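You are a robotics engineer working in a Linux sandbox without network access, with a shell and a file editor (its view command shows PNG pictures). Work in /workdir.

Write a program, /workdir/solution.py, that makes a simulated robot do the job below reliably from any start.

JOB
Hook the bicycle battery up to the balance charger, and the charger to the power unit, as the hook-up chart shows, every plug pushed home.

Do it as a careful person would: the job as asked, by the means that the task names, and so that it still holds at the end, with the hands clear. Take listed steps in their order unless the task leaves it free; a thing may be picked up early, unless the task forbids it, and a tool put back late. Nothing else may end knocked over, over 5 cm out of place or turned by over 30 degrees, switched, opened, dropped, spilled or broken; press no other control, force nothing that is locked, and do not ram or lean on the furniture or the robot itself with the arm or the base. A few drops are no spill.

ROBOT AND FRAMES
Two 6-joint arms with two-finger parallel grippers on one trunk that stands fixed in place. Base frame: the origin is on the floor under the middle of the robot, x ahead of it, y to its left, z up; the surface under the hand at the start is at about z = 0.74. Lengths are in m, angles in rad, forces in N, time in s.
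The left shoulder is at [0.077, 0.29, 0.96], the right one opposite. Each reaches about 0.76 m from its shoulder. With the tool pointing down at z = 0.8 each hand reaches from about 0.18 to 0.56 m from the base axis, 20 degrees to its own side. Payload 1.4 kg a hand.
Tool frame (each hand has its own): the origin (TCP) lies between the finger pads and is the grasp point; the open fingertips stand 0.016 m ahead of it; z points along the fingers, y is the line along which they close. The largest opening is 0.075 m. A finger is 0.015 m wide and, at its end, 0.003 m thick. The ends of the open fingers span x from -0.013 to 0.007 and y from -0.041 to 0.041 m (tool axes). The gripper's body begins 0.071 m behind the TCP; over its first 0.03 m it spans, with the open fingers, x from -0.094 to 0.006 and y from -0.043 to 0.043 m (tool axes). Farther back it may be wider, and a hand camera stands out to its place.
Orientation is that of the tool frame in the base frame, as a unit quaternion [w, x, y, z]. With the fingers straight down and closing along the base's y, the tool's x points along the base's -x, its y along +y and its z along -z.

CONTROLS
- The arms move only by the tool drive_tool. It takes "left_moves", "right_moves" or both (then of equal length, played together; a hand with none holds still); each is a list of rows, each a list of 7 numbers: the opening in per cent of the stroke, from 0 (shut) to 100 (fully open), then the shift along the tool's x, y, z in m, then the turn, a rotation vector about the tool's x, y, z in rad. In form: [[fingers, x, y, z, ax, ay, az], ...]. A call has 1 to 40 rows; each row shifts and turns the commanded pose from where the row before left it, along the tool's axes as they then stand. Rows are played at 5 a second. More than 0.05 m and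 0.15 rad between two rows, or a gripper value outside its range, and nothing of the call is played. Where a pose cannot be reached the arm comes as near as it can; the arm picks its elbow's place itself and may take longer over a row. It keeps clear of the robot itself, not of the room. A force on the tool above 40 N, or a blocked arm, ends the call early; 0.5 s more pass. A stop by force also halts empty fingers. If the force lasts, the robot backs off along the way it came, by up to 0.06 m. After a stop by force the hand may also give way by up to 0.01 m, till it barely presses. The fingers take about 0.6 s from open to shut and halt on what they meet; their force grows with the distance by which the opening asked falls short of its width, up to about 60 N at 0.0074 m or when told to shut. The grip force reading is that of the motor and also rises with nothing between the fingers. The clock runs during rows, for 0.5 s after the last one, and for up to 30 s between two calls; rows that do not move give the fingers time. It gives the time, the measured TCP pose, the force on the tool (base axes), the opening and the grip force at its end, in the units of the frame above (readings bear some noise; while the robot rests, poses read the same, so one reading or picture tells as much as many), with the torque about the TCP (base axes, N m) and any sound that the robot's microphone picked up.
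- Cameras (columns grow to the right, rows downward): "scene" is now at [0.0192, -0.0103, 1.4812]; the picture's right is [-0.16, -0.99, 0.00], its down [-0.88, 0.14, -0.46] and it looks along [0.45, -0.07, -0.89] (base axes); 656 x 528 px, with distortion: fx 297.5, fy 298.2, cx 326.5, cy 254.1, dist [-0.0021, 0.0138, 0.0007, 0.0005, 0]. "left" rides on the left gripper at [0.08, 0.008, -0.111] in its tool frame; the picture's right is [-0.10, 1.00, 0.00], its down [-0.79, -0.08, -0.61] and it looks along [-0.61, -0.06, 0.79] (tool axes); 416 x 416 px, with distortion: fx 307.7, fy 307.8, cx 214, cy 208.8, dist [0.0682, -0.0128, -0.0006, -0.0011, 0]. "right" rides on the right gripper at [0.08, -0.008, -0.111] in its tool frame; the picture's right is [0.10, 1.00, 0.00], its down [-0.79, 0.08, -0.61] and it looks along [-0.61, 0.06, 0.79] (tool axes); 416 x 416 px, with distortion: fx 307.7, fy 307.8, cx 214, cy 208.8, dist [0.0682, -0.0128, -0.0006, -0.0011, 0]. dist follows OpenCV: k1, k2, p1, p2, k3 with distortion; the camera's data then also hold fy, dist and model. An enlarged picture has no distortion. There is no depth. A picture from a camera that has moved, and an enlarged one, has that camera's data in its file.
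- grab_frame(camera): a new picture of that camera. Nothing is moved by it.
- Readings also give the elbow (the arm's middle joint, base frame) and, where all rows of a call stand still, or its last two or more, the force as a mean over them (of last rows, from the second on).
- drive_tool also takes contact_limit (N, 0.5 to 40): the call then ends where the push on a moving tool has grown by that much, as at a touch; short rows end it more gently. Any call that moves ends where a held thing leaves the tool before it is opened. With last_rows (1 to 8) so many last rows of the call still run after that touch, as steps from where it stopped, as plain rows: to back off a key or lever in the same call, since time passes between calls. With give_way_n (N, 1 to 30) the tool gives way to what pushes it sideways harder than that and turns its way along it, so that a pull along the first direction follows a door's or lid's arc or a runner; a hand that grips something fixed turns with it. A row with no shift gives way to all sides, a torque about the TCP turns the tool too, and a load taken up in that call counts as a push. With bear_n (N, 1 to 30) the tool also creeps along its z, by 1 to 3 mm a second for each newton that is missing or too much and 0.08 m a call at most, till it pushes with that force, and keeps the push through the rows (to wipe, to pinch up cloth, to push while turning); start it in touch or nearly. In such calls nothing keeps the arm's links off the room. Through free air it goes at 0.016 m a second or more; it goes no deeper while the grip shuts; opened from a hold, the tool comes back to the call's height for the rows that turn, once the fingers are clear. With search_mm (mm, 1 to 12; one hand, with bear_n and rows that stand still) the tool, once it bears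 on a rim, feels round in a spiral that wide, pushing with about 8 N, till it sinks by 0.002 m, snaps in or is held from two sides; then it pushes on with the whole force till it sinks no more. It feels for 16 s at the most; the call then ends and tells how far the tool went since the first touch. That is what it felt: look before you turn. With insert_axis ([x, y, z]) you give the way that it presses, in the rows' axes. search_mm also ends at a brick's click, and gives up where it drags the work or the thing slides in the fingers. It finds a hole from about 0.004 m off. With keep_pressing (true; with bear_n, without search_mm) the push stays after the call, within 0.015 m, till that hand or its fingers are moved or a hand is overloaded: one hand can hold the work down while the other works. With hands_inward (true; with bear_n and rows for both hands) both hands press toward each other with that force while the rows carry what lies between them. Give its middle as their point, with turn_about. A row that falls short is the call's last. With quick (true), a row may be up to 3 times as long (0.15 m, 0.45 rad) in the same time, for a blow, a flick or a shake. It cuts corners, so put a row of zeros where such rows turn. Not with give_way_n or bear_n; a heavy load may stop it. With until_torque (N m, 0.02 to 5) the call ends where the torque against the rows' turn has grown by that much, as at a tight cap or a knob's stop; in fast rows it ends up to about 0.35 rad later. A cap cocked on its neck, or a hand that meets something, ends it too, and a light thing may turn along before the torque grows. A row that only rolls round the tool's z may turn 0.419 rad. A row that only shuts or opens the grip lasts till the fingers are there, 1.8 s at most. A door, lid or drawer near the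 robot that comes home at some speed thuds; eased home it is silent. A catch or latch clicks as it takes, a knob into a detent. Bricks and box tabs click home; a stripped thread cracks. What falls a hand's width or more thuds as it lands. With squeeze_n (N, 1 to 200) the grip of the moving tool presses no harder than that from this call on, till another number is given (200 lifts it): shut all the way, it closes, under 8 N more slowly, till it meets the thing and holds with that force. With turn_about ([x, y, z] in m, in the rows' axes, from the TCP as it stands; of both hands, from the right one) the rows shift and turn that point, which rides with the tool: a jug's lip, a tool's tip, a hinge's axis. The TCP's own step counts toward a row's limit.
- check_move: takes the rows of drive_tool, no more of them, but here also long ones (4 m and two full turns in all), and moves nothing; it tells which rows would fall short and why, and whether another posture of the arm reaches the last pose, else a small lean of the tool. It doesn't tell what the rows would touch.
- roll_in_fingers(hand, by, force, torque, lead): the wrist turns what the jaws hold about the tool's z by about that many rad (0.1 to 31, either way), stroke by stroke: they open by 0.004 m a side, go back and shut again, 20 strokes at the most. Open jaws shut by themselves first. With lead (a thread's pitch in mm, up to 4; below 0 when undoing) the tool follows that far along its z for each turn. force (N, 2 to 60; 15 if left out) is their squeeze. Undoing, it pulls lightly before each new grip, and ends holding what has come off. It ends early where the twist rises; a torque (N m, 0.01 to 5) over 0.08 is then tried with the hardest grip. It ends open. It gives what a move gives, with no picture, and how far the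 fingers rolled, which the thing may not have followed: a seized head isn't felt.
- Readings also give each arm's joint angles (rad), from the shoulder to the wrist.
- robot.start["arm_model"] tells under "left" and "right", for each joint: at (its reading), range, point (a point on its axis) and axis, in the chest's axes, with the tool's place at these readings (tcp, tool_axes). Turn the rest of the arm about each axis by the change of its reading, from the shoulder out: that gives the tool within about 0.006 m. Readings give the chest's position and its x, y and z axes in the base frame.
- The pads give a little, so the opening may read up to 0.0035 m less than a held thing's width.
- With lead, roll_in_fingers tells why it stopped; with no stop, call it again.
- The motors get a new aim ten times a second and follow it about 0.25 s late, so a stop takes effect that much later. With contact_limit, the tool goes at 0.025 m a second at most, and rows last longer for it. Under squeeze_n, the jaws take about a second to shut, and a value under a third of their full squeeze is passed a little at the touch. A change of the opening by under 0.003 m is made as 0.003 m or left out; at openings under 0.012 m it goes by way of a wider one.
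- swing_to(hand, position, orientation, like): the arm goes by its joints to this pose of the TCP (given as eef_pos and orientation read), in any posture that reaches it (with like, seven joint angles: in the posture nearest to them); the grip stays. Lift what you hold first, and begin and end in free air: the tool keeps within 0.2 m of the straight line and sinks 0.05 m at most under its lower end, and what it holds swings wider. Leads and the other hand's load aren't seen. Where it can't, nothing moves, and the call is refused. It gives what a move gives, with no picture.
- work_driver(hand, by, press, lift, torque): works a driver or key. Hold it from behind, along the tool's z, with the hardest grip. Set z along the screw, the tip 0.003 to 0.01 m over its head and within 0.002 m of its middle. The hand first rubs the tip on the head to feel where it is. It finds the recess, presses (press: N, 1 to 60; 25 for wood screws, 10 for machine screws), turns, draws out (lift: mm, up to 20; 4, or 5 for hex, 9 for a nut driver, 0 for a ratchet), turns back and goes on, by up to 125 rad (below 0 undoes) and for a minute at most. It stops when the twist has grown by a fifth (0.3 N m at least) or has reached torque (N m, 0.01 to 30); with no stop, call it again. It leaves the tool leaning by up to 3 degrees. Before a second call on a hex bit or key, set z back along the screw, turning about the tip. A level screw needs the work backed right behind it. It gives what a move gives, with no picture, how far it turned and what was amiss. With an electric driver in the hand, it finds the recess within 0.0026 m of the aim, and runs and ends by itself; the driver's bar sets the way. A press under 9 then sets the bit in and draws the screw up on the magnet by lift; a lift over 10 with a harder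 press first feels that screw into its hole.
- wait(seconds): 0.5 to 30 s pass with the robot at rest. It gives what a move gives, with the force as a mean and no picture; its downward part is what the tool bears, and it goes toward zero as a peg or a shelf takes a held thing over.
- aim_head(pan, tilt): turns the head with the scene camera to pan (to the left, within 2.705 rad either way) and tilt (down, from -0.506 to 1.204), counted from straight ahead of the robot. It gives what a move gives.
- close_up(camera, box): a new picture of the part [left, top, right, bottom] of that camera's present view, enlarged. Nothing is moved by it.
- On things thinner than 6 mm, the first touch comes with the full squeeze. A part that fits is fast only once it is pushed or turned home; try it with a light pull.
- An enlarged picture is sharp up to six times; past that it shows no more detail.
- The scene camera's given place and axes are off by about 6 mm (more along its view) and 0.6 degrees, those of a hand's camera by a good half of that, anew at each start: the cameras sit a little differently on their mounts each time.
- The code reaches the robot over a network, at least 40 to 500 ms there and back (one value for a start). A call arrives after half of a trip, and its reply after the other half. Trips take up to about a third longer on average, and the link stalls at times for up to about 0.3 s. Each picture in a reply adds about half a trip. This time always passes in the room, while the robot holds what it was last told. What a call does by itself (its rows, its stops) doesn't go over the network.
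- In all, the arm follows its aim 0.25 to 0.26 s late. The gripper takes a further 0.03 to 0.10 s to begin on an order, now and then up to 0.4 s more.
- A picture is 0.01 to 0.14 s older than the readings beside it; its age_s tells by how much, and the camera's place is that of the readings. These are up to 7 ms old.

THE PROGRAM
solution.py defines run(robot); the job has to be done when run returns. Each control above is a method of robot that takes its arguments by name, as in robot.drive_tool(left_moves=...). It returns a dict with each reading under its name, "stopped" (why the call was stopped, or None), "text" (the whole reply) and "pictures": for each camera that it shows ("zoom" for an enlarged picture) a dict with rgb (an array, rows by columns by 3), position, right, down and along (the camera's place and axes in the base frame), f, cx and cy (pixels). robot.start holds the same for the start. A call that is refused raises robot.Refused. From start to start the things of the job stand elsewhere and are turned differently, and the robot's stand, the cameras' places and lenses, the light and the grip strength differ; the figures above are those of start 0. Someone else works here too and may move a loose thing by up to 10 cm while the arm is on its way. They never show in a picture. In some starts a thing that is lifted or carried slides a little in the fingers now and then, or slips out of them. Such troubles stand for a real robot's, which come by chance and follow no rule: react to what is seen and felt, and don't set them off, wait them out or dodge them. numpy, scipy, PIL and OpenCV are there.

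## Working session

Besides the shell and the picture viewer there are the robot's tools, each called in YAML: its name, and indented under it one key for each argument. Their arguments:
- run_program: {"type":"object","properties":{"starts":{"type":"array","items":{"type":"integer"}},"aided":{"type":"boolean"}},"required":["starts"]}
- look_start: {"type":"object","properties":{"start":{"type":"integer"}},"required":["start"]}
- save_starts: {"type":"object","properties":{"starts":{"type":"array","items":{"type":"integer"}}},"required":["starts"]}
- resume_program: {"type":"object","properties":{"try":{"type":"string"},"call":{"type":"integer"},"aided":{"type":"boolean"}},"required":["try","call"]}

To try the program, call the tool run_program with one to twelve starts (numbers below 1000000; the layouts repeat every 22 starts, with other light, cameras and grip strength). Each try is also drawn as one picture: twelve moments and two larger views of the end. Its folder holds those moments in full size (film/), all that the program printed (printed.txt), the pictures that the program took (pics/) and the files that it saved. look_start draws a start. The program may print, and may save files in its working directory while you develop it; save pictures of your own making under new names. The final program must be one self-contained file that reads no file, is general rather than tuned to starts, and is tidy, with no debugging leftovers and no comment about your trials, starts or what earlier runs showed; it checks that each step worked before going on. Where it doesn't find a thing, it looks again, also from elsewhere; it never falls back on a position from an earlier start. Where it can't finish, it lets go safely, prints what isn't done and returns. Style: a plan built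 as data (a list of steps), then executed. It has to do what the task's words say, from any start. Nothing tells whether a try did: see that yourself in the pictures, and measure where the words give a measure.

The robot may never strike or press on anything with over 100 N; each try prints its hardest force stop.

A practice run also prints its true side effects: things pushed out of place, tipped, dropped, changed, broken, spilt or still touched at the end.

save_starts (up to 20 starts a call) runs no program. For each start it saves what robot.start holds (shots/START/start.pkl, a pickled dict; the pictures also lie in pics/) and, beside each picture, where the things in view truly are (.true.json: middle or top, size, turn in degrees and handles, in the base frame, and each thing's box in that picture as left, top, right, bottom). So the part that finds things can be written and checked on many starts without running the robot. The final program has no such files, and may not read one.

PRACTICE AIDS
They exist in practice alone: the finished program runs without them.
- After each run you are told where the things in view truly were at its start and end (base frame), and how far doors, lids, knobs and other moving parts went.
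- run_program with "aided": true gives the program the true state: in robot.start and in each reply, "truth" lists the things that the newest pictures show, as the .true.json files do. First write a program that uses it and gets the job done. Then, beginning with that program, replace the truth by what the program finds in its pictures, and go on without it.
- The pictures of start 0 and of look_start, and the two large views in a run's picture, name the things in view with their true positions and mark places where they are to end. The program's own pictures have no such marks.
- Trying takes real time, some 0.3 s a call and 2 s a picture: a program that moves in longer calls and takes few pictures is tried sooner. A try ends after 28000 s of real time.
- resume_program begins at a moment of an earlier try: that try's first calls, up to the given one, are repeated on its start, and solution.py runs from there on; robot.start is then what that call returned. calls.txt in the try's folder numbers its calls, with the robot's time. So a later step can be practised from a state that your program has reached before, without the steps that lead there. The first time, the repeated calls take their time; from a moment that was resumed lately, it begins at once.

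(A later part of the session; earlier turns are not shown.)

```bash
cd /workdir; cat src/g_job.py; cat dbg_head.py dbg_tail.py
```

```text
# ---------------------------------------------------------------- the job

BATTERY_LEADS, POWER_LEADS = ("yellow", "white"), ("red", "black")
HEAD_AIMS = [(0.05, 1.0), (0.3, 0.9), (-0.2, 1.1)]
ATTEMPTS = 3            # at each step of the plan
MOVES = 12              # of plugs, in one attempt at connecting leads


def distance(A, B):
    return np.linalg.norm((A - B)[:2, 3])


def lack(space, wanted):
    return max(0.0, 1 - space / wanted)


class Job:
    def __init__(self, robot):
        self.robot, self.head = robot, Camera(robot, "scene")
        self.hands = {side: Hand(robot, side) for side in PARKING}
        self.head_aim, self.head_place, self.seen = None, None, None
        self.tries, self.pushed_home = collections.Counter(), set()

    def raise_arm(self, side):
        hand = self.hands[side]
        hand.move(hand_pose((*hand.tool[:2, 3], PARKING[side][2, 3]), 0, 15 * DEG), PARKING[side])

    def look(self, wanted=()):
        """Surveys the bench with both hands parked; looks from elsewhere where something is missing."""
        for hand in self.hands.values():
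            hand.park()
        for aim, least in zip(HEAD_AIMS, (0.62, 0.55, 0.45)):
            if aim != self.head_aim:
                self.robot.aim_head(pan=aim[0], tilt=aim[1])
                self.head_aim = aim
                self.head_place = camera_pose(self.robot.grab_frame(camera="scene")["pictures"]["scene"])
                self.head.balance(self.head.view(self.head_place, (0.4, 0.05, BENCH), 0.15))
            views = [self.head.view(self.head_place, (0.44, y, BENCH), radius)
                     for y, radius in ((0.04, 0.65), (0.3, 0.25), (-0.22, 0.25), (0.04, 0.24))]
            try:
                self.seen = Survey(views, least, self.seen)
            except Trouble:
                if aim == HEAD_AIMS[-1]:
                    raise
                continue
            if all(key in self.seen.plugs for key in wanted):
                return

    def calibrate(self, side):
        """Finds where this hand's camera sits, then, from the charger, how its joints read."""
        hand, charger = self.hands[side], DEVICES["charger"]
        device, socket = self.seen.devices["charger"], charger.sockets["red" if side == "left" else "white"]
        hand.opening, mounts = 50 * MM, []
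        for x, y in ((-0.13, 0), (-0.13, 0.03), (-0.15, -0.03)):
            hand.move(device @ socket @ hand_pose((x, y, 0.07), 0, 10 * DEG))
            mounts.append(hand.find_mount())
            if mounts[-1][0] > 0.85:
                break
        share, mount = max(mounts, key=first)
        if share < 0.6:
            raise Trouble("the fingertips are not to be seen")
        hand.mount = mount
        hand.move(device @ socket @ hand_pose((-0.08, 0, 0.06), 0, 32 * DEG))
        hand.correct(device @ inverse(hand.find_device(charger.shape, device, socket, 0.15)) @ hand.tool)
        DBG.p("offsets", hand.offsets / DEG)  #dbg
        hand.park()

    def free_places(self, key):
        """Poses on the bench where a plug could be laid clear of the leads, now and later; the best first."""
        seen, plug, T = self.seen, PLUGS[key[1]], self.seen.plugs[key]
        others = [colour for colour in PLUGS if colour != key[1]]
        later = np.vstack([bow(*map(seen.home, seen.ends(colour))) for colour in others]
                          + [seen.lead_after(other, seen.home(other)) for other in seen.loose if other[1] in others])
        now, toll = seen.other_leads(key[1]), 20 if seen.touching(key) else 0

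        def cost(place):
            span = np.linalg.norm(np.subtract(*seen.lead_after(key, place)[[0, -1]]))
            return (4 * lack(room(now, plug, place), 22 * MM) + 2 * lack(room(later, plug, place), 22 * MM)
                    + len(seen.buried_by(key, place)) + 20 * abs(span - np.clip(span, 0.07, 0.22))
                    + toll * max(distance(T, place) - 40 * MM, 0) + 2 * distance(T, place)
                    + 2 * distance(place, seen.home(key)))

        front = min(seen.socket(end)[0, 3] for colour in PLUGS for end in seen.ends(colour))
        return sorted((flat(front - back * MM, T[1, 3] + aside * MM, PLUG_HEIGHT, 0)
                       for back in range(60, 140, 15) for aside in range(-150, 151, 10)), key=cost)

    def choose_grip(self, key, to_socket):
        """The best hand and grasp for a plug, the room for the fingers, and where it is to be laid, if anywhere."""
        seen, plug, T, home = self.seen, PLUGS[key[1]], self.seen.plugs[key], self.seen.home(key)
        ways = [(0, tilt, 0, home) for tilt in (30, 35, 25, 38, 20) if to_socket]
        if key in seen.loose:
            ways += [(0.4 + 0.2 * rank + share, tilt, shift * MM, place @ pose(turn=(0, 0, share * yaw_of(T))))
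                     for rank, place in enumerate(self.free_places(key)[:2])
                     for tilt in (30, 38, 15, 0) for shift in (0, 6, 12) for share in (0, 0.5)]
        options = []
        for (extra, tilt, shift, goal), hand in itertools.product(ways, self.hands.values()):
            kind = (key, hand.side, shift, goal is home)
            space = room(seen.other_leads(key[1]), plug, T, (shift - 12 * MM, shift + 7 * MM))
            stretch = max(np.linalg.norm(end[:2, 3] - hand.model["point"][0, :2]) for end in (T, goal))
            cost = extra + 0.3 * lack(space, 10 * MM) + abs(tilt - 31) / 150 + stretch + 0.15 * self.tries[kind]
            options.append((cost, kind, hand, grasp_pose(tilt * DEG, shift), space, goal))
        for cost, kind, hand, grasp, space, goal in sorted(options, key=first):
            if (min(seen.clearance(end @ grasp, plug.width + 10 * MM) for end in (T, goal)) > 4 * MM
                    and hand.reaches(raised(T @ grasp, 45 * MM), pose((-8 * MM, 0, 0)) @ T @ grasp, goal @ grasp)):
                self.tries[kind] += 1
                DBG.p("CHOICE", kind, "tilt", np.arcsin(grasp[0, 2]) / DEG, "cost", cost, "space", space * 1e3, T[:2, 3] * 1e3, yaw_of(T) / DEG, "->", goal[:2, 3] * 1e3)  #dbg
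                return hand, grasp, space, None if goal is home else goal
        raise Trouble(f"no hand can get at the {plug.colour} plug")

    def shift_plug(self, key, to_socket):
        """Takes the plug that is meant for a socket into it, or to a free place."""
        seen, plug, lying = self.seen, PLUGS[key[1]], key in self.seen.loose
        self.tries[key, to_socket] += 1
        self.pushed_home.discard(key)
        hand, grasp, space, place = self.choose_grip(key, to_socket)
        hand.take(plug, seen.plugs[key], grasp, np.clip(space - 5 * MM, 3 * MM, 6 * MM), lying)
        if place is not None:
            hand.lay(place)
            return
        if lying:
            hand.carry(raised(seen.socket(key) @ plug.at_depth(-40 * MM), 8 * MM))
        insertion = Insertion(hand, seen.shape_of(key[0]), seen.devices[key[0]], DEVICES[key[0]].sockets[key[1]])
        for rise in (0, 0, 1.2 * MM, -1.2 * MM):
            if lying:
                hand.find_held()
                tool = seen.home(key) @ inverse(hand.held)
                DBG.p("clearance", seen.clearance(tool, plug.width) * 1e3)  #dbg
                if seen.clearance(tool, plug.width) < 0 or -tool[2, 2] < np.cos(46 * DEG):
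                    raise Trouble(f"the {plug.colour} plug sits askew in the fingers")
            if (not lying or insertion.enter(rise)) and insertion.push_home():
                self.pushed_home.add(key)
            if key in self.pushed_home or insertion.depth > 5 * MM:
                hand.let_go()
                return
            DBG.p("MISSED")  #dbg
            insertion.back_off()
            lying = True
        raise Trouble(f"the {plug.colour} plug does not go in")

    def in_the_way(self, key):
        """The plugs to be laid aside before this one goes to its socket; it may be one of them itself."""
        seen, touching = self.seen, self.seen.touching(key)
        handles = [other for other, T in seen.loose.items() if other[1] in touching and not seen.touching(other)
                   and distance(T, seen.plugs[key]) < 0.09 and not self.tries[other, False]]
        handles.sort(key=lambda other: distance(seen.plugs[other], seen.plugs[key]))
        plugs = handles + ([key] if touching else []) + seen.buried_by(key, seen.home(key))
        return [other for other in plugs if self.tries[other, False] < 3]

    def next_move(self, keys):
        """Of these plugs, the one with least in its way goes first."""
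        def effort(key):
            return (len(self.in_the_way(key)) + len(self.seen.touching(key)) + 0.3 * self.tries[key, True]
                    + distance(self.seen.plugs[key], self.seen.home(key)))

        DBG.p("efforts", [(k[0][0] + k[1][0], round(float(effort(k)), 2)) for k in keys])  #dbg
        if not keys:
            raise Trouble("a plug is not to be seen")
        key = min(keys, key=effort)
        in_the_way = self.in_the_way(key)
        return (in_the_way[0], False) if in_the_way else (key, True)

    def undone(self, colours):
        """The ends of these leads that have not been both pushed home and seen to be so."""
        return [key for colour in colours for key in Survey.ends(colour)
                if not (key in self.pushed_home and self.seen.is_home(key))]

    def connect(self, colours):
        """Moves plug after plug till the head's camera shows both ends of these leads home."""
        for _ in range(MOVES):
            keys = self.undone(colours)
            if not keys:
                return
            if not self.attempt(self.shift_plug, *self.next_move([key for key in keys if key in self.seen.plugs])):
                self.release()
            self.look([key for colour in colours for key in Survey.ends(colour)])
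        if self.undone(colours):
            raise Trouble("not every plug is home yet")

    def release(self):
        """Lays down what a hand holds, and opens the fingers."""
        for hand in self.hands.values():
            if hand.plug and hand.gap > 5 * MM:
                T = hand.tool @ hand.held
                front = min(device[0, 3] for device in self.seen.devices.values())
                self.attempt(hand.lay, flat(min(T[0, 3], front - 60 * MM), T[1, 3], PLUG_HEIGHT, yaw_of(T)))
            if hand.opening == 0:
                self.attempt(hand.let_go)

    def attempt(self, action, *arguments):
        try:
            action(*arguments)
        except (Trouble, self.robot.Refused) as trouble:
            print(f"{action.__name__}: {trouble}")
            DBG.p("TROUBLE", action.__name__, trouble)  #dbg
            return False
        return True

    def execute(self, plan):
        """Takes the steps in turn, each till it has worked; gives up at one that doesn't."""
        for step in plan:
            DBG.p("STEP", step[0].__name__, *step[1:])  #dbg
            for _ in range(ATTEMPTS):
                if self.attempt(*step):
                    break
                self.release()
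                self.attempt(self.look)
            else:
                return


def run(robot):
    job = Job(robot)
    plan = [
        (job.raise_arm, "left"),
        (job.raise_arm, "right"),
        (job.look,),
        (job.calibrate, "left"),
        (job.calibrate, "right"),
        (job.look,),
        (job.connect, BATTERY_LEADS),
        (job.connect, POWER_LEADS + BATTERY_LEADS),
    ]
    job.execute(plan)
    undone = [f"{colour} lead to the {name}" for name, colour in job.undone(PLUGS)]
    print("Not done: " + ", ".join(undone) if undone else "All eight plugs are home.")
import pickle as _pk, numpy as _np, time as _time
_np.set_printoptions(precision=2,suppress=True,linewidth=220)
class _DBG:
    def __init__(s): s.log=[];s.lines=[];s.t=0;s.n=0;s.k=0
    def p(s,*a): s.lines.append('[%d %.0f] '%(s.n,s.t)+' '.join(('%.2f'%x if isinstance(x,(float,_np.floating)) else str(x)) for x in a))
    def drive(s,arm,aim,n):
        r=arm.reply;s.t=r['time_s']
        s.log.append(('drive',arm.side,aim,arm.tool,arm.joints,n,{k:v for k,v in r.items() if k not in('pictures',)}))
        extra=[l for l in r['text'].split('\n') if not l.startswith(('time_s','left_','right_','chest','head pan','left joints','right joints','stops so far','stopped in'))]
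        if extra or r['stopped']: s.p('   TEXT',r['stopped'],extra)
    def rec(s,*a): s.log.append(a)
    def show(s,v,items,txt='',curves=()):
        g=135/_np.percentile(v.rgb,80);im=_np.clip(v.rgb*g,0,255).astype(_np.uint8)
        im[v.covered>0]=(im[v.covered>0]*.8+(0,0,30)).astype(_np.uint8)
        for (shape,T),col in zip(items,[(0,255,0),(255,0,255),(0,255,255)]*9):
            _,px,n,t=v.outline(shape,T,4)
            for u,w in px.round().astype(int):
                if 0<=u<im.shape[1] and 0<=w<im.shape[0]: im[w,u]=col
        for c,col in zip(curves,[(255,255,0),(0,255,255),(255,0,0),(0,0,255)]*9):
            for p in v.project(c).round().astype(int): cv2.circle(im,tuple(map(int,p)),2,col,-1)
        cv2.putText(im,'%d %s'%(s.n,txt),(3,14),0,.45,(255,255,0),1)
        s.log.append(('img',s.n,txt,cv2.imencode('.jpg',im[:,:,::-1],[1,92])[1]))
    def wrap(s,robot):
        class W:
            def __getattr__(w,k):
                f=getattr(robot,k)
                if k in('start','Refused'): return f
                def g(**a):
                    s.n+=1;r=f(**a)
                    if k in('close_up','grab_frame'):
                        s.truth=r.get('truth');s.log.append(('pic',s.n,a,{c:{x:y for x,y in p.items() if x!='rgb'} for c,p in r['pictures'].items()},s.truth))
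                    return r
                return g
        return W()
    def save(s):
        _pk.dump(s.log,open('log.pkl','wb'));open('notes.txt','w').write('\n'.join(s.lines)+'\n')
DBG=_DBG()
_run=run
def run(robot):
    try: _run(DBG.wrap(robot))
    finally: DBG.save()
```

```bash
cd /workdir; cat lib.py rs.py sv.py nt.sh dr.py ed.py t2.py; ls runs | tail -20; ls runs/016_start2 | head -30
```

```text
import glob
for _f in sorted(glob.glob('/workdir/src/*.py')): exec(compile(open(_f).read(),_f,'exec'))
from dev import *
def overlay(v,items,scale=1,txt=''):
    im=bright(v.rgb); im[v.covered>0]=(im[v.covered>0]*.7+(0,0,40)).astype(np.uint8)
    im=cv2.resize(im,None,fx=scale,fy=scale,interpolation=cv2.INTER_CUBIC)
    for shape,T,col in items:
        _,px,n,t=v.outline(shape,T,4)
        for p in px[v.shows(px)]:
            u,w=((p+.5)*scale-.5).round().astype(int); im[w,u]=col
            if scale>1: im[w:w+2,u:u+2]=col
    cv2.putText(im,txt,(3,14),0,.45,(255,255,0),1)
    return im
def mkview(p,cam=None): return View(p['rgb'],p['f'],(p['cx'],p['cy']),camera_pose(p) if cam is None else cam)
MOUNT={'left':np.array([[-0.0972, -0.7867, -0.6097, 0.0803], [0.9953, -0.0769, -0.0595, 0.0078], [-0.0001, -0.6125, 0.7904, -0.1107], [0.0, 0.0, 0.0, 1.0]]),'right':np.array([[0.0974, -0.7867, -0.6096, 0.0803], [0.9952, 0.0772, 0.0594, -0.0078], [0.0003, -0.6125, 0.7905, -0.1103], [0.0, 0.0, 0.0, 1.0]])}
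for _m in MOUNT.values(): _m[:3,:3]=Rot.from_matrix(_m[:3,:3]).as_matrix()
DN={'green power unit':'power unit','blue balance charger':'charger','grey bicycle battery':'battery'}
def true_dev(t): return pose((*t['centre'][:2],.74),(0,0,np.radians(t['yaw']+90)))@pose((-.05,0,0))
def true_plug(t):
    k=PLUGS[t['name'].split()[0]]
    return pose(t['centre'],(0,0,np.radians(t['yaw']+90)))@pose(((k.length-k.nose)/2,0,0))
class _Nil:
    def __getattr__(s,k): return lambda *a,**k:None
DBG=_Nil()
def fake_arm(side,s=0):
    class R: start=pickle.load(open(f'/workdir/shots/{s}/start.pkl','rb'))
    return Arm(R,side)
import json
import functools
@functools.lru_cache
def picmap(run):
    calls=[int(l.split()[0]) for l in open(f'/workdir/runs/{run}/calls.txt') if 'close_up' in l or 'grab_frame' in l]
    files=sorted([f for f in glob.glob(f'/workdir/runs/{run}/pics/*.png') if '/000_' not in f],key=lambda f:int(f.split('/')[-1].split('_')[0]))
    return dict(zip(calls,files))
def loadpic(run,n):
    f=picmap(run)[n];p=json.load(open(f[:-3]+'json'));p['rgb']=cv2.imread(f)[:,:,::-1];return p
def surveys(run):
    """yields (call, views) for each survey of a run"""
    L=pickle.load(open(f'/workdir/runs/{run}/log.pkl','rb'))
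    if run.startswith('007'):
        P=[e[2] for e in L if e[0]=='pic' and e[1]=='scene'];pv=plan_view([mkview(p) for p in P]);u,w=pv.project((.4,.05,.74)).astype(int)
        g=120/np.median(pv.rgb[w-170:w+170,u-210:u+210].reshape(-1,3),0)
        yield 0,[mkview({**p,'rgb':p['rgb']*g}) for p in P];return
    E=[e for e in L if e[0]=='pic' and e[2]['camera']=='scene'];i=0
    while i<len(E):
        if 'box' not in E[i][2]:
            g=120/np.median(mkview(loadpic(run,E[i+1][1])).rgb.reshape(-1,3),0);i+=2;continue
        P=[loadpic(run,e[1]) for e in E[i:i+4]];i+=4
        yield E[i-1][1],[mkview({**p,'rgb':p['rgb']*g}) for p in P]
"""python3 rs.py 016 [-v]  one-line summaries of runs"""
import sys,glob,re
for d in sorted([d for a in sys.argv[1:] if a[0]!='-' for d in glob.glob(f'runs/{a}*')],key=lambda d:int(d.split('start')[1])):
    L=open(d+'/notes.txt').read().split('\n')[:-1];o=[]
    for l in L:
        n=l[1:].split()[0]
        if 'CHOICE' in l:
            m=re.search(r"\(\('(.).*?', '(.).*?'\), '(.).*?', (\S+), (\w+)\)",l);o.append(f"\n   {n}:"*('-v' in sys.argv) or f" {n}:");o.append(m[1].upper()+m[2]+('' if m[5]=='True' else '~'))
        elif 'PUSH' in l: last=l.split()[-1]; o.append('+'+last if o[-1]=='!' and last!='20' else '')
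        elif 'snap' in l: o.append('!')
        elif 'TROUBLE' in l: o.append(f'<{n} '+l.split(None,4)[4][:48]+'>')
        elif 'TEXT' in l: o.append(f'[{n} '+re.sub(r"stopped in row \d+ .*?: |None |['\[\]]",'',l.split('TEXT ')[1])[:28]+']')
        elif 'MISSED' in l: o.append('x')
        elif 'SLID' in l: o.append('s')
    print(d[5:],L[-1].split(']')[0]+']',open(d+'/printed.txt').read().strip().split('\n')[-1][:150]);print('  '+''.join(o))
"""python3 sv.py run:regex:from:to[:step] ... [-cN] [-wN]"""
import re
from dev import *
ims=[];c=4;w=480
for a in sys.argv[1:]:
    if a[:2]=='-c': c=int(a[2:]);continue
    if a[:2]=='-w': w=int(a[2:]);continue
    r,x,lo,hi,*st=a.split(':');L=pickle.load(open(f'runs/{r.replace("_","_start")}/log.pkl','rb'))
    for e in [e for e in L if e[0]=='img' and re.search(x,e[2]) and int(lo)<=e[1]<=int(hi)][::int(st[0]) if st else 1]:
        im=cv2.imdecode(e[3],1)[:,:,::-1].copy()
        if 'survey' in e[2]: im=im[270:840,270:1420].copy();cv2.putText(im,f'{r} {e[1]}',(5,560),0,1.2,(255,255,0),2)
        ims.append(im)
import os;os.system('rm -f v/a.png');print(len(ims));mont(ims[:36],c,w=w)
#!/bin/bash
# nt.sh 016_6 from to [exclude-regex]
awk -F'[][ ]' -v a=$2 -v b=$3 '$2>=a && $2<=b' /workdir/runs/${1/_/_start}/notes.txt | grep -v -E "${4:-settle|device|loose|socket|fits|survey|check|clearance}" | sed -E 's/ +/ /g; s/([0-9]\.[0-9])[0-9] /\1 /g' | cut -c1-150
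"""python3 dr.py 016_6 t0 t1"""
from lib import *
L=pickle.load(open('runs/'+sys.argv[1].replace('_','_start')+'/log.pkl','rb'));p=None
np.set_printoptions(precision=1,formatter={'float':lambda x:'%.1f'%x,'int':lambda x:'%3d'%x});I=[0,1,3,4,5,6]
for e in L:
    if e[0]!='drive':continue
    r=e[6]
    if float(sys.argv[2])<=r['time_s']<=float(sys.argv[3]):
        print(e[1][0],'%.1f n%d'%(r['time_s'],e[5]),'lead',((e[2]-e[4])*1e3).round().astype(int)[I],'dq',((e[4]-p[4])*1e3).round().astype(int)[I],'dp',(apply(e[3],FINGERTIP)-apply(p[3],FINGERTIP))*1e3,'F',r[e[1]+'_ft_force']);q=e[4]
    p=e
print(q)
def sub(f,a,b):
    f='/workdir/'+f;s=open(f).read(); assert s.count(a)==1,(f,a,s.count(a)); open(f,'w').write(s.replace(a,b))
def cut(f,a,b,new):
    f='/workdir/'+f;s=open(f).read(); assert s.count(a)==1,(f,a,s.count(a)); i=s.index(a);j=s.index(b,i+1) if b else len(s); open(f,'w').write(s[:i]+new+s[j:])
"""python3 t2.py run[:call,call] ...  offline survey"""
import lib
from lib import *
import time
exec(open('dbg_head.py').read());lib.DBG=DBG;ims=[]
for arg in sys.argv[1:]:
    run,_,calls=arg.partition(':');S=None
    for n,views in surveys(run):
        if calls and str(n) not in calls.split(','): continue
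        DBG.lines=[];DBG.log=[];t0=time.time()
        try: S=Survey(views,.62,None)
        except Trouble as t: print(run,n,t,DBG.lines[-12:]);continue
        print(run,n,'%.1fs'%(time.time()-t0),' '.join((l.split()[2][0].upper()+l.split()[3][0]+l.split()[4]) for l in DBG.lines if 'socket' in l or 'loose' in l))
        for l in DBG.lines:
            if 0: print('    ',l[6:])
        im=cv2.imdecode(DBG.log[-1][3],1)[:,:,::-1].copy()
        for c in PLUGS:
            if 0 and all(k in S.plugs for k in S.ends(c)): cv2.polylines(im,[S.view.project(bow(*[S.plugs[k] for k in S.ends(c)])).astype(np.int32)],False,(0,255,0),1)
        ims.append(im[250:,250:1450])
mont(ims[:15],3,w=640)
008_start0
008_start1
009_start0
009_start1
010_start1
011_start1
012_start0
012_start1
013_start1
014_start1
015_start0
015_start1
016_start0
016_start1
016_start2
016_start3
016_start4
016_start5
016_start6
016_start7
calls.txt
film
film.png
log.pkl
notes.txt
pics
printed.txt
solution.py
```

```bash
cd /workdir; python3 rs.py 016; python3 rs.py 015
```

```text
016_start0 [418 572] All eight plugs are home.
   28:Cyxs! 84:By!+14 121:Cw! 159:Bw! 198:Cb<213 the black plug has slipped> 224:Cr! 263:Pb! 309:Pr[346 the arm was blocked; the com]!+30[350 "left hand out of reach, app] 357:Cbx!
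016_start1 [458 629] All eight plugs are home.
   26:Bws!+14 60:Cy! 101:By~ 124:Cws! 160:By!+14 199:Pr! 241:Cbxx! 334:Cr~ 356:Pb~ 379:Cr! 417:Pb!
016_start2 [1183 1669] Not done: black lead to the charger
   30:Cy! 67:Bw! 104:Cw~ 125:By! 161:Cws!+14 213:Pr~ 235:Pr!+14 270:Cr~ 293:Pb~ 316:Cr! 353:Pb! 398:Cb~ 421:Cb~ 444:Cy[487 the force on the tool passed][489 the arm was blocked; the com] 499:Cb~<516 the black plug has slipped> 527:Cy[551 the arm was blocked; the com][553 the arm was blocked; the com]x<556 the right arm did not get there> 567:Cy[595 the arm was blocked (hand on]<604 not every plug is home yet> 609:Cb<621 the black plug has slipped> 632:Cy<647 the yellow plug is not where it was seen> 654:Cb<676 the black plug has slipped> 687:Cy 722:Cb<724 the black plug is not where it was seen> 731:Cbs<745 the black plug sits askew in the fingers> 756:Cb<758 the black plug is not where it was seen> 765:Cbs<780 the black plug has slipped> 791:Cb~<808 the black plug has slipped> 819:Cb~s<829 the black plug has slipped> 840:Cb~ 863:Cb<869 the black plug is not where it was seen><875 not every plug is home yet> 880:Cb<898 the black plug has slipped> 909:Cb~<919 the fingers have not closed on the black plug al> 928:Cb~<952 the black plug has slipped> 963:Cb~<975 the black plug has slipped> 986:Cb~<997 the black plug has slipped> 1008:Cb~<1020 the black plug has slipped> 1031:Cb~<1042 the black plug has slipped> 1053:Cb<1063 the fingers have not closed on the black plug al> 1072:Cb<1097 the black plug has slipped> 1108:Cb~ 1129:Cb~ 1150:Cb~<1179 not every plug is home yet>
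016_start3 [433 737] All eight plugs are home.
   32:Cw~s 55:Cwsxx! 122:Bw~ 145:Cys! 183:Bys! 228:Bw! 266:Cr! 306:Cb! 346:Pb!+30 388:Pr[423 the arm was blocked; the com]!+30
016_start4 [670 848] Not done: black lead to the power unit
   26:Bwx! 92:Cw! 130:By! 167:Cb~ 188:Cy! 227:Pr! 286:Cb[327 the arm was blocked; the com]x<332 the black plug has slipped> 360:Cr! 418:Cb<433 the black plug has slipped> 461:Cb[493 the arm was blocked; the com]x! 541:Pb~<543 the black plug is not where it was seen><566 no hand can get at the black plug><587 no hand can get at the black plug> 609:Pb<611 the black plug is not where it was seen><634 no hand can get at the black plug><655 a plug is not to be seen><662 a plug is not to be seen><666 a plug is not to be seen>
016_start5 [408 602] All eight plugs are home.
   26:Cyx! 83:Bw! 131:Cw~ 153:By! 189:Cw! 225:Pb! 267:Pr!+25 307:Cr~ 330:Cb! 366:Cr!
016_start6 [502 689] All eight plugs are home.
   26:Cyxxxx<122 the yellow plug does not go in> 133:Cw! 178:Bw!+14 216:By! 266:Cy! 304:Cb! 344:Pb~ 367:Crs! 405:Pr! 449:Pb!
016_start7 [678 977] All eight plugs are home.
   30:Cw~ 53:Cw~ 76:Cw~ 99:Bw!+25 152:Cb~ 175:Cy! 214:By~ 244:Cw! 282:By! 322:Cbsxxxx<410 the black plug does not go in> 421:Pr[454 the arm was blocked; the com][456 the arm was blocked; the com]!+34 467:Pb~ 490:Cb<505 the black plug has slipped> 516:Cb! 556:Cr~ 579:Pb! 620:Cr~ 643:Cr!
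015_start0 [424 524] Not done: yellow lead to the battery, white lead to the battery, white lead to the charger, red lead to the charger, red lead to the power unit, black
   30:By! 75:Cy~ 96:Cy! 134:Cw~ 157:Bw! 207:Bw~[220 the force on the tool passed]<220 stopped in row 28 (right hand): the force on the> 231:Bw~<240 the white plug is not where it was seen> 247:Bw~<256 the white plug is not where it was seen> 263:Bw~ 284:Bw!+14[317 the arm was blocked; the com]<317 stopped in row 13 (right hand): the arm was bloc>[318 heard: pop] 328:Bw<398 the left arm did not get there><399 the left arm did not get there><402 the left arm did not get there> 403:Bw<404 the left arm did not get there>
015_start1 [488 566] All eight plugs are home.
   26:Bw! 64:Cw! 103:Cy! 145:By[167 heard: pop]!<204 no hand can get at the yellow plug><211 no hand can get at the yellow plug><215 no hand can get at the yellow plug> 220:Cb! 280:Cr[287 the force on the tool passed]<287 stopped in row 2 (left hand): the force on the t> 297:Cr! 363:Pr! 403:Pb! 447:Cw!
```

```bash
cd /workdir; for s in 0 1 2 3 4 5 6 7; do grep -h "held" runs/016_start$s/notes.txt | awk -v s=$s '{printf "%s:%s:%s ", s, $1, $4}'; echo; done | sed 's/\[//g'
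```

```text
0:40:0.89 0:43:0.84 0:55:0.74 0:95:0.95 0:98:0.80 0:133:0.80 0:136:0.72 0:170:0.85 0:173:0.94 0:210:0.80 0:213:0.39 0:234:0.73 0:237:0.59 0:275:0.93 0:278:0.57 0:321:0.78 0:324:0.59 0:369:0.46 0:372:0.43 0:397:0.47 
1:36:0.70 1:39:0.90 1:72:0.87 1:75:0.80 1:113:0.86 1:134:0.83 1:137:0.83 1:172:0.88 1:175:0.86 1:211:0.73 1:214:0.77 1:253:0.71 1:256:0.41 1:279:0.59 1:303:0.47 1:345:0.70 1:368:0.72 1:391:0.70 1:394:0.62 1:429:0.79 1:432:0.50 
2:41:0.89 2:44:0.79 2:79:0.93 2:82:0.88 2:114:0.71 2:135:0.88 2:138:0.88 2:173:0.78 2:176:0.77 2:224:0.69 2:246:0.72 2:249:0.45 2:282:0.66 2:305:0.63 2:327:0.76 2:330:0.52 2:365:0.86 2:368:0.40 2:410:0.64 2:433:0.68 2:477:0.70 2:516:0.39 2:541:0.62 2:581:0.68 2:621:0.35 2:673:0.54 2:676:0.31 2:700:0.70 2:742:0.42 2:745:0.42 2:777:0.18 2:780:0.27 2:808:0.32 2:829:0.17 2:852:0.53 2:898:0.23 2:952:0.37 2:975:0.39 2:997:0.23 2:1020:0.25 2:1042:0.38 2:1097:0.21 2:1118:0.41 2:1139:0.49 2:1169:0.42 
3:44:0.51 3:66:0.87 3:69:0.93 3:84:1.00 3:99:1.00 3:134:0.64 3:155:0.73 3:158:0.85 3:194:0.73 3:197:0.94 3:240:0.86 3:243:0.77 3:278:0.61 3:281:0.64 3:317:0.72 3:320:0.48 3:358:0.64 3:361:0.47 3:400:0.84 3:403:0.48 
4:37:0.77 4:40:0.80 4:63:0.93 4:104:0.86 4:107:0.92 4:142:0.90 4:145:0.93 4:177:0.45 4:199:0.97 4:202:0.88 4:239:0.74 4:242:0.43 4:298:0.72 4:301:0.43 4:332:0.30 4:372:0.68 4:375:0.46 4:430:0.45 4:433:0.39 4:473:0.78 4:476:0.48 4:497:0.48 
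5:38:0.85 5:41:0.77 5:60:0.62 5:94:0.84 5:97:0.88 5:142:0.92 5:164:0.93 5:167:0.88 5:199:0.81 5:202:0.85 5:237:0.85 5:240:0.46 5:279:0.74 5:282:0.61 5:319:0.69 5:342:0.73 5:345:0.56 5:378:0.68 5:381:0.58 
6:38:0.91 6:41:0.78 6:57:0.78 6:85:0.62 6:100:0.62 6:144:0.90 6:147:0.69 6:190:0.89 6:193:0.79 6:228:0.94 6:231:0.93 6:278:0.88 6:281:0.78 6:316:0.81 6:319:0.48 6:356:0.76 6:379:0.67 6:382:0.70 6:417:0.81 6:420:0.67 6:461:0.98 6:464:0.59 
7:42:0.80 7:65:0.95 7:88:0.93 7:109:0.92 7:112:0.93 7:164:0.53 7:185:0.87 7:188:0.77 7:233:0.71 7:256:0.87 7:259:0.66 7:294:0.93 7:297:0.85 7:333:0.38 7:336:0.52 7:355:0.46 7:374:0.56 7:388:0.49 7:433:0.74 7:436:0.50 7:479:0.46 7:502:0.62 7:505:0.38 7:528:0.75 7:531:0.49 7:568:0.68 7:590:0.90 7:593:0.48 7:632:0.75 7:653:0.77 7:656:0.66 
```

```bash
cd /workdir; python3 sv.py 016_0:held:205:400 016_7:held:330:400 016_4:held:295:335 -c5 -w380
```

```text
19
```

View /workdir/v/a.png

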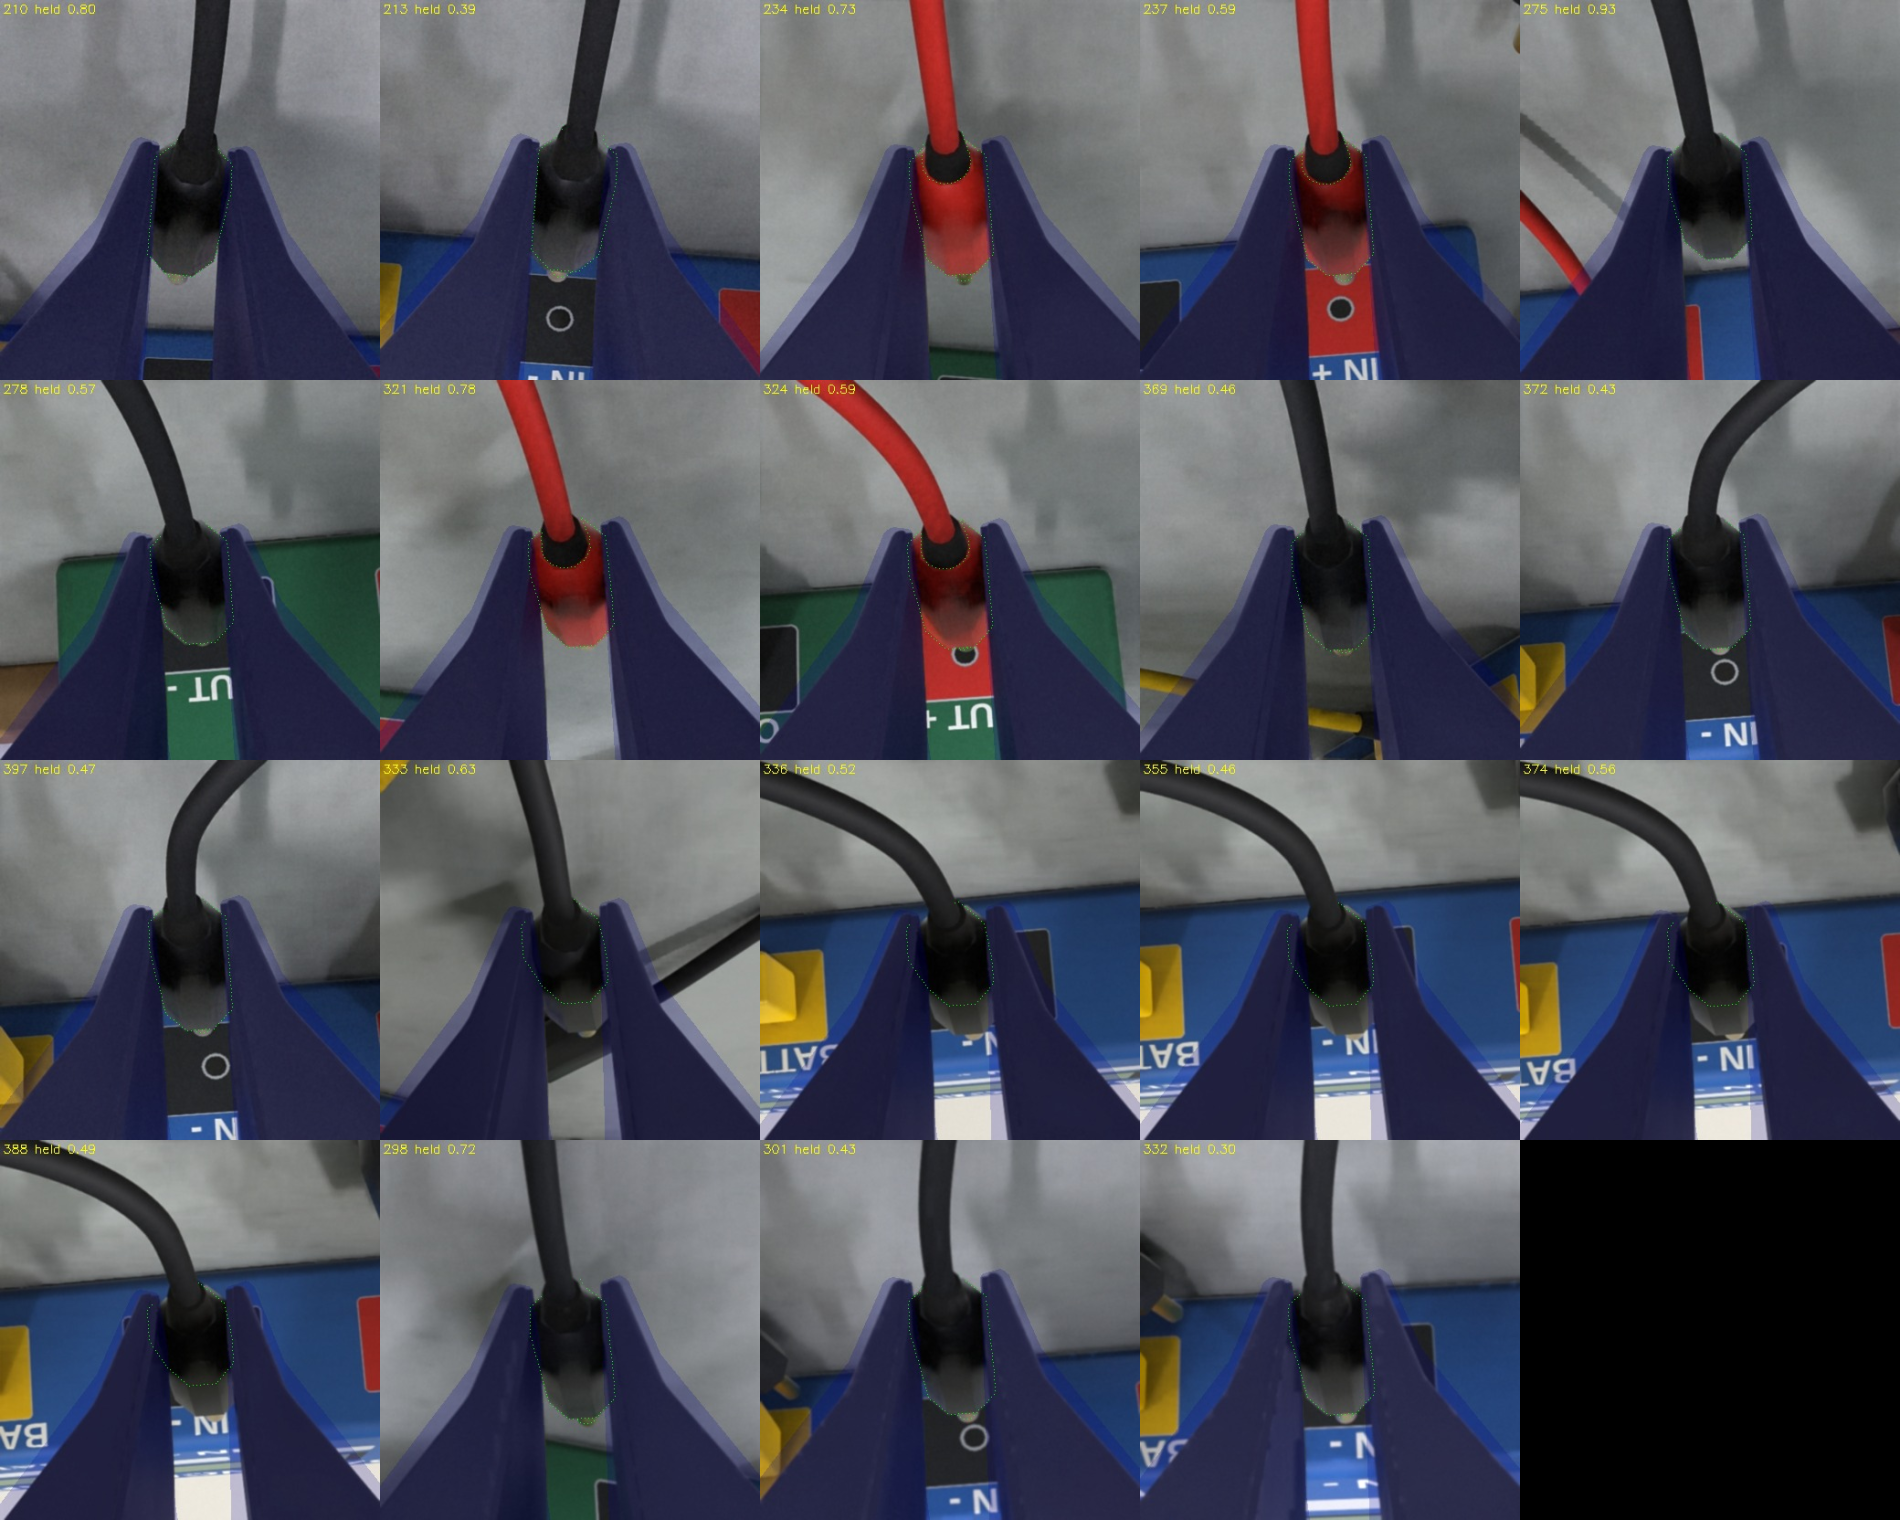

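```bash
cd /workdir; ./nt.sh 016_1 250 325; echo; ./nt.sh 016_3 64 115
```

```text
[250 358] plug 0.8 [-1.2 -0.6 -1.7 -0.0 0.2 -0.27]
[250 358] grasp miss [ 1.0 0.6 0.6 0.0 -0.3 0.24]
[251 359] gap 10.60
[253 361] held 0.7 [-1.6 0.0 0.0 -0.0 2.2 -0.07] slid 0.7 [-0.7 -0.1 -1.2 -0. -0.5 0.2 ] 10.60
[255 364] tip [-41.0 -1.9 11.2 -0.3 0. -0.3 ]
[256 364] held 0.4 [-1.5 0.2 -0.0 0.0 -1.8 0.01] slid 0.3 [-0.5 0.1 -1.3 -0. 7.6 0.01] 10.60
[258 366] tip [-11.7 -4.2 2.7 -0.2 -0.3 0.32]
[262 369] tip [-2.8 -2.3 1. -0.2 -0.0 0.01]
[266 372] tip [-4.9 0.8 -2.2 0.1 0.2 -0.15]
[270 375] tip [-4.0 0.5 -1. -0.0 0.1 -0.01]
[273 377] tip [-3.7 0.2 0.0 -0.1 0.0 0.01]
[276 384] tip [-0.5 -2.3 4.9 0.5 0.7 -0.48]
[276 384] MISSED
[279 389] held 0.5 [-0.0 -0.0 -0. 0. -0.2 0. ] slid 0.5 [-0.0 -0.0 -0.0 0. -0.2 -0. ] 10.60
[281 392] tip [-8.7 2.8 3.1 -0.4 -0.4 0.29]
[285 395] tip [-3.2 -0.3 1.1 -0.1 0.1 0.1 ]
[289 398] tip [-3.6 0.6 -0.6 -0.0 -0.0 0.01]
[293 401] tip [-3.6 0.5 -0.4 -0.0 -0.0 0. ]
[296 407] tip [-0.6 -2.2 0.7 0.6 0.9 -0.5 ]
[297 409] PUSH 8
[298 409] tip [-0.6 -2.4 -0. 1.3 2.3 -1.1 ]
[299 412] PUSH 14
[300 412] tip [-0.6 -2.4 -1.5 1.2 2.4 -1.34]
[300 412] MISSED
[303 419] held 0.4 [ 0.1 -0.2 -0. -0. 0.1 -0.04] slid 0.5 [ 0.0 -0.2 0.0 -0. 0.2 -0.05] 10.60
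[305 421] tip [-10.1 3.0 2.4 0.1 -0.2 0.05]
[309 424] tip [-3.5 -0.6 2.3 -0.0 -0.0 0.02]
[313 427] tip [-3.5 -0.3 2.1 -0.0 -0.0 0.06]
[317 430] tip [-4.5 0.5 0.5 0.1 0.1 -0.11]
[320 437] tip [ 2.9 -0.1 -0.6 0.4 0.3 -0.2 ]
[321 439] PUSH 8
[322 439] tip [10.1 -0.0 -0.7 0.7 0.4 -0.45]
[323 442] PUSH 14
[324 442] tip [10.7 -0.1 -0.7 0.4 0.8 -0.32]
[325 446] TEXT None ['heard: snap']
[325 446] PUSH 20

[64 120] gap 19.90
[66 121] held 0.8 [ 2.1 0.0 0.0 0.1 -1.3 -0.06] slid 1.0 [ 0.5 -0.1 1.0 -0.0 -1.0 -0.32] 19.90
[66 121] SLID
[68 125] tip [-45.9 3.4 6.6 -0.3 0.2 0.56]
[69 125] held 0.9 [ 0.0 -0. 0. -0.1 -0.0 -0.04] slid 0.9 [-0.0 -0.0 0.0 -0.1 -0. -0.06] 19.90
[71 128] tip [-14.1 0.3 -2.7 -0.1 0.1 0.04]
[75 132] tip [-4.3 0.9 0.7 0.1 0.1 0.31]
[78 135] tip [-3.1 -0.4 -0.0 -0. 0.0 0.1 ]
[81 142] tip [-1.9 0.1 -3.7 -0.5 1.2 0.33]
[81 142] MISSED
[84 149] held 1.0 [-0.0 -0. 0. -0.1 -0.0 0.05] slid 0.9 [-0.2 -0.0 0.1 -0.1 0.0 0.02] 19.90
[86 151] tip [-10.6 -2.3 -0.4 -0.1 -0.2 -0.33]
[90 156] tip [-3.3 0.1 1.3 0.0 0.0 -0.03]
[93 159] tip [-3.6 0.7 -0.2 0.2 -0.0 0.33]
[96 167] tip [-1.7 -1.2 -5.8 -0.7 1.2 0.28]
[96 167] MISSED
[99 173] held 1.0 [-0.0 0. 0. -0.0 0.0 0.04] slid 1.0 [-0.1 -0.0 0.1 -0.0 0.0 0.02] 19.90
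[101 176] tip [-9.6 -2.6 -0.8 -0.0 -0.1 0.02]
[105 180] tip [-3.3 -0.7 1.1 0.0 0.1 0. ]
[108 188] tip [-1.2 0.6 0.8 -0.7 1.0 0.31]
[109 190] PUSH 8
[110 190] tip [-0.5 0.2 0.8 -0.6 1.1 0.44]
[111 194] PUSH 14
[112 194] tip [ 1.4 -0.1 0.8 -0.6 0.7 0.4 ]
[113 198] TEXT None ['heard: snap']
[113 198] PUSH 20
```

```bash
cd /workdir; ./nt.sh 016_4 35 84; echo; ./nt.sh 016_4 296 332; echo;  ./nt.sh 016_4 470 520; echo; ./nt.sh 016_0 367 415
```

```text
[35 62] gap 19.70
[37 63] held 0.7 [ 2.5 -0.0 0.0 -0.1 -0.1 0.3 ] slid 0.6 [-0.4 -0.3 1.8 0.0 -4.6 -0.03] 19.70
[39 66] tip [-50.2 7.7 5.0 0.2 0.1 -0.22]
[40 66] held 0.8 [-0.0 -0.0 0.0 -0.2 -0.1 0.25] slid 0.8 [-1.0 -0.1 0.3 -0.2 0.0 0.13] 19.70
[42 69] tip [-13.0 2.4 -0.6 -0.3 -0.3 0.26]
[46 72] tip [-3.5 0.4 -0.8 0.3 -0.6 0.27]
[50 76] tip [-4.5 -1.2 -1.0 0.0 -0.2 0.06]
[52 77] tip [-3.4 -0.1 0.2 -0. -0.3 0.21]
[55 84] tip [-0.0 0.4 0.5 -0.0 1.3 0.17]
[56 86] PUSH 8
[57 86] tip [ 0.6 0.5 0.4 -0.1 1.4 0.3 ]
[58 89] PUSH 14
[59 89] tip [ -0.5 0.0 0.5 -0.8 -2.8 -11.2 ]
[59 89] MISSED
[63 102] held 0.9 [ 0.0 -0.0 0.0 -0. -0.1 -0.1 ] slid 0.9 [-0.4 -0.0 0.1 0.0 -0.0 -0.15] 19.70
[65 104] tip [-10.2 2.3 2.3 -0.2 0.2 -0.34]
[67 105] tip [-3.5 2.6 0.9 -0.4 0.3 0.09]
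[71 108] tip [-3.2 -0.7 0.9 -0.1 0.2 -0.05]
[75 111] tip [-4.1 -0.4 0.2 -0.0 -0.3 -0.08]
[78 118] tip [ 0.4 -0.7 0.3 0.2 0.8 0.02]
[79 121] PUSH 8
[80 121] tip [ 0.9 -0.7 0.2 0.3 1.0 0.09]
[81 124] PUSH 14
[82 124] tip [ 2.1 -0.2 0.4 0.1 0.5 -0.68]
[83 129] TEXT None ['heard: snap']
[83 129] PUSH 20

[296 444] gap 10.50
[298 445] held 0.7 [ 2.6 0.0 0.0 0.0 -0.2 0.15] slid 0.5 [ 0.4 -0.3 0.5 0. 15.7 0.02] 10.50
[300 450] tip [-36.7 0.5 8.2 0.4 -0.5 0.14]
[301 450] held 0.4 [ 0.1 -0.0 -0. 0.0 0.1 0.08] slid 0.3 [-0.4 -0.2 -0.9 -0.0 13.6 0.04] 10.50
[303 453] tip [-13.5 -5.1 -1.6 0.1 -0.2 -0.32]
[307 456] tip [-5.4 -1.1 -2.5 -0.1 0.3 -0.04]
[311 459] tip [-3.7 -0.5 0.8 -0.1 -0.0 -0.17]
[315 462] tip [-4.2 0.4 0.1 0.0 0.0 -0.08]
[318 468] tip [ 2.0 -1.6 2.3 0.1 0.6 -0.48]
[319 470] PUSH 8
[320 470] tip [ 1.9 -1.6 1.9 1.3 1.9 -1.1 ]
[321 473] PUSH 14
[322 473] tip [ 1.9 -1.7 1.3 0.9 2.2 -1.14]
[323 478] PUSH 20
[324 478] tip [ 1.9 -1.7 0.5 0.7 2.3 -0.99]
[325 482] PUSH 25
[326 482] tip [ 1.9 -1.7 0.2 0.8 2.3 -1.18]
[327 484] TEXT stopped in row 8 (left hand): the arm was blocked; the commanded pose is now the measured one []
[327 484] PUSH 30
[328 484] tip [-11.9 11.9 -4.1 2.0 6.5 -0.74]
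[328 484] MISSED
[332 496] held 0.3 [ 1.0 -0.1 -0.0 -0.0 0.9 0. ] slid 0.2 [ 0.3 0.2 0.1 -0. 10.3 0.07] 10.50
[332 496] TROUBLE shift_plug the black plug has slipped

[470 670] plug 0.8 [ 0.1 -0.1 -2.7 0.1 -0.1 0.02]
[470 670] grasp miss [-1.2 -0.3 1.7 -0.2 0.3 -0.19]
[471 671] gap 10.50
[473 672] held 0.7 [-2.1 0.0 -0. 0.0 -0.0 -0.03] slid 0.7 [-0.6 0.2 -0.8 0.0 -0.7 -0.05] 10.50
[475 675] tip [-31.6 -0.2 14.6 0.1 -0.5 -0.26]
[476 675] held 0.4 [ 5.9 0.1 1.2 -0.0 -11.2 0.15] slid 0.4 [ 0.5 0.2 2.2 -0.0 -14.4 0.01] 10.50
[478 678] tip [-10.9 2.7 0.4 -0.2 -0.1 -0.04]
[481 680] tip [-4.4 0.4 -0.5 -0.3 -0.1 -0.03]
[484 687] tip [ 6.7 1.1 0.6 0.3 -0.1 -0.08]
[485 689] PUSH 8
[486 689] tip [ 7. 1.1 -0.3 -0.1 1.5 0.72]
[487 692] PUSH 14
[488 692] tip [ 6.9 1.0 -0.7 -0.0 1.6 0.33]
[489 697] PUSH 20
[490 697] tip [ 6.9 1.0 -1.7 -0.0 1.5 0.68]
[491 700] PUSH 25
[492 700] tip [ 6.9 0.9 -2.1 0.0 1.5 0.28]
[493 703] TEXT stopped in row 8 (right hand): the arm was blocked; the commanded pose is now the measured one []
[493 703] PUSH 30
[494 703] tip [-11.5 -11.8 -4.0 -1.2 6.3 0.4 ]
[494 703] MISSED
[497 714] held 0.4 [-7.3 -0.2 1.2 0.0 9.8 -0.06] slid 0.4 [-2.5 0.2 -2.9 0. 8.1 -0.11] 10.50
[499 716] tip [-7.3 -4.3 -9.1 -0.4 -1.0 -0.13]
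[503 719] tip [-5. -1.2 -4.6 -0.6 0.2 0.1 ]
[507 722] tip [-4.0 0.4 -0.1 0.0 -0.1 -0.02]
[510 729] tip [ 3.1 -0. 0.7 -0.3 0.4 0.2 ]
[511 731] PUSH 8
[512 731] tip [ 9.5 0.0 0.7 -0.8 0.8 0.65]
[513 735] PUSH 14
[514 735] tip [10.3 0.0 0.7 -0.6 0.6 0.58]
[515 739] TEXT None ['heard: snap']
[515 739] PUSH 20

[367 512] gap 10.50
[369 513] held 0.4 [ 0.8 0.2 -0.0 0.0 2.9 -0.02] slid 0.4 [-0.0 0.1 -0.3 0.0 12.4 0.04] 10.50
[371 520] tip [-39.6 1.3 6.6 0.2 -1.0 0. ]
[372 520] held 0.4 [-0.3 -0.1 -0. 0.0 -0.3 -0.01] slid 0.3 [-0.2 -0.1 -0.7 0.0 8.9 0.04] 10.50
[374 522] tip [-13.9 -1.6 -0.4 0.3 -0.4 -0.32]
[378 525] tip [-3.7 1.3 -0.7 0.0 0.0 0.05]
[380 526] tip [-3.3 1.1 0.0 0.0 0.0 0.02]
[383 528] tip [-3.2 1.1 0.1 -0.1 0.0 0.34]
[387 531] tip [-3.1 0.2 0.9 -0.1 -0.0 0.23]
[391 534] tip [-3.2 -1.0 0.8 -0.1 -0.2 -0.02]
[394 540] tip [ 0.6 -2.6 -2.5 0.4 0.2 -0.7 ]
[394 540] MISSED
[397 545] held 0.4 [ 0.1 -0.0 -0. 0.0 0.1 0.03] slid 0.4 [-0.5 -0.6 -1.2 -0.0 12.6 -0.08] 10.50
[399 547] tip [-12.4 -0.0 -0.7 -0.0 -0.2 -0.17]
[402 549] tip [-4.5 -0.0 -0.8 0.2 0.0 -0.08]
[405 555] tip [ 4.9 0.1 -0.5 0.3 0.1 -0.23]
[406 557] PUSH 8
[407 557] tip [11.1 0.1 -0.5 0.1 0.7 -0.38]
[408 560] PUSH 14
[409 560] tip [12.2 0.0 -0.6 0.2 0.7 -0.19]
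[410 564] TEXT None ['heard: snap']
[410 564] PUSH 20
```

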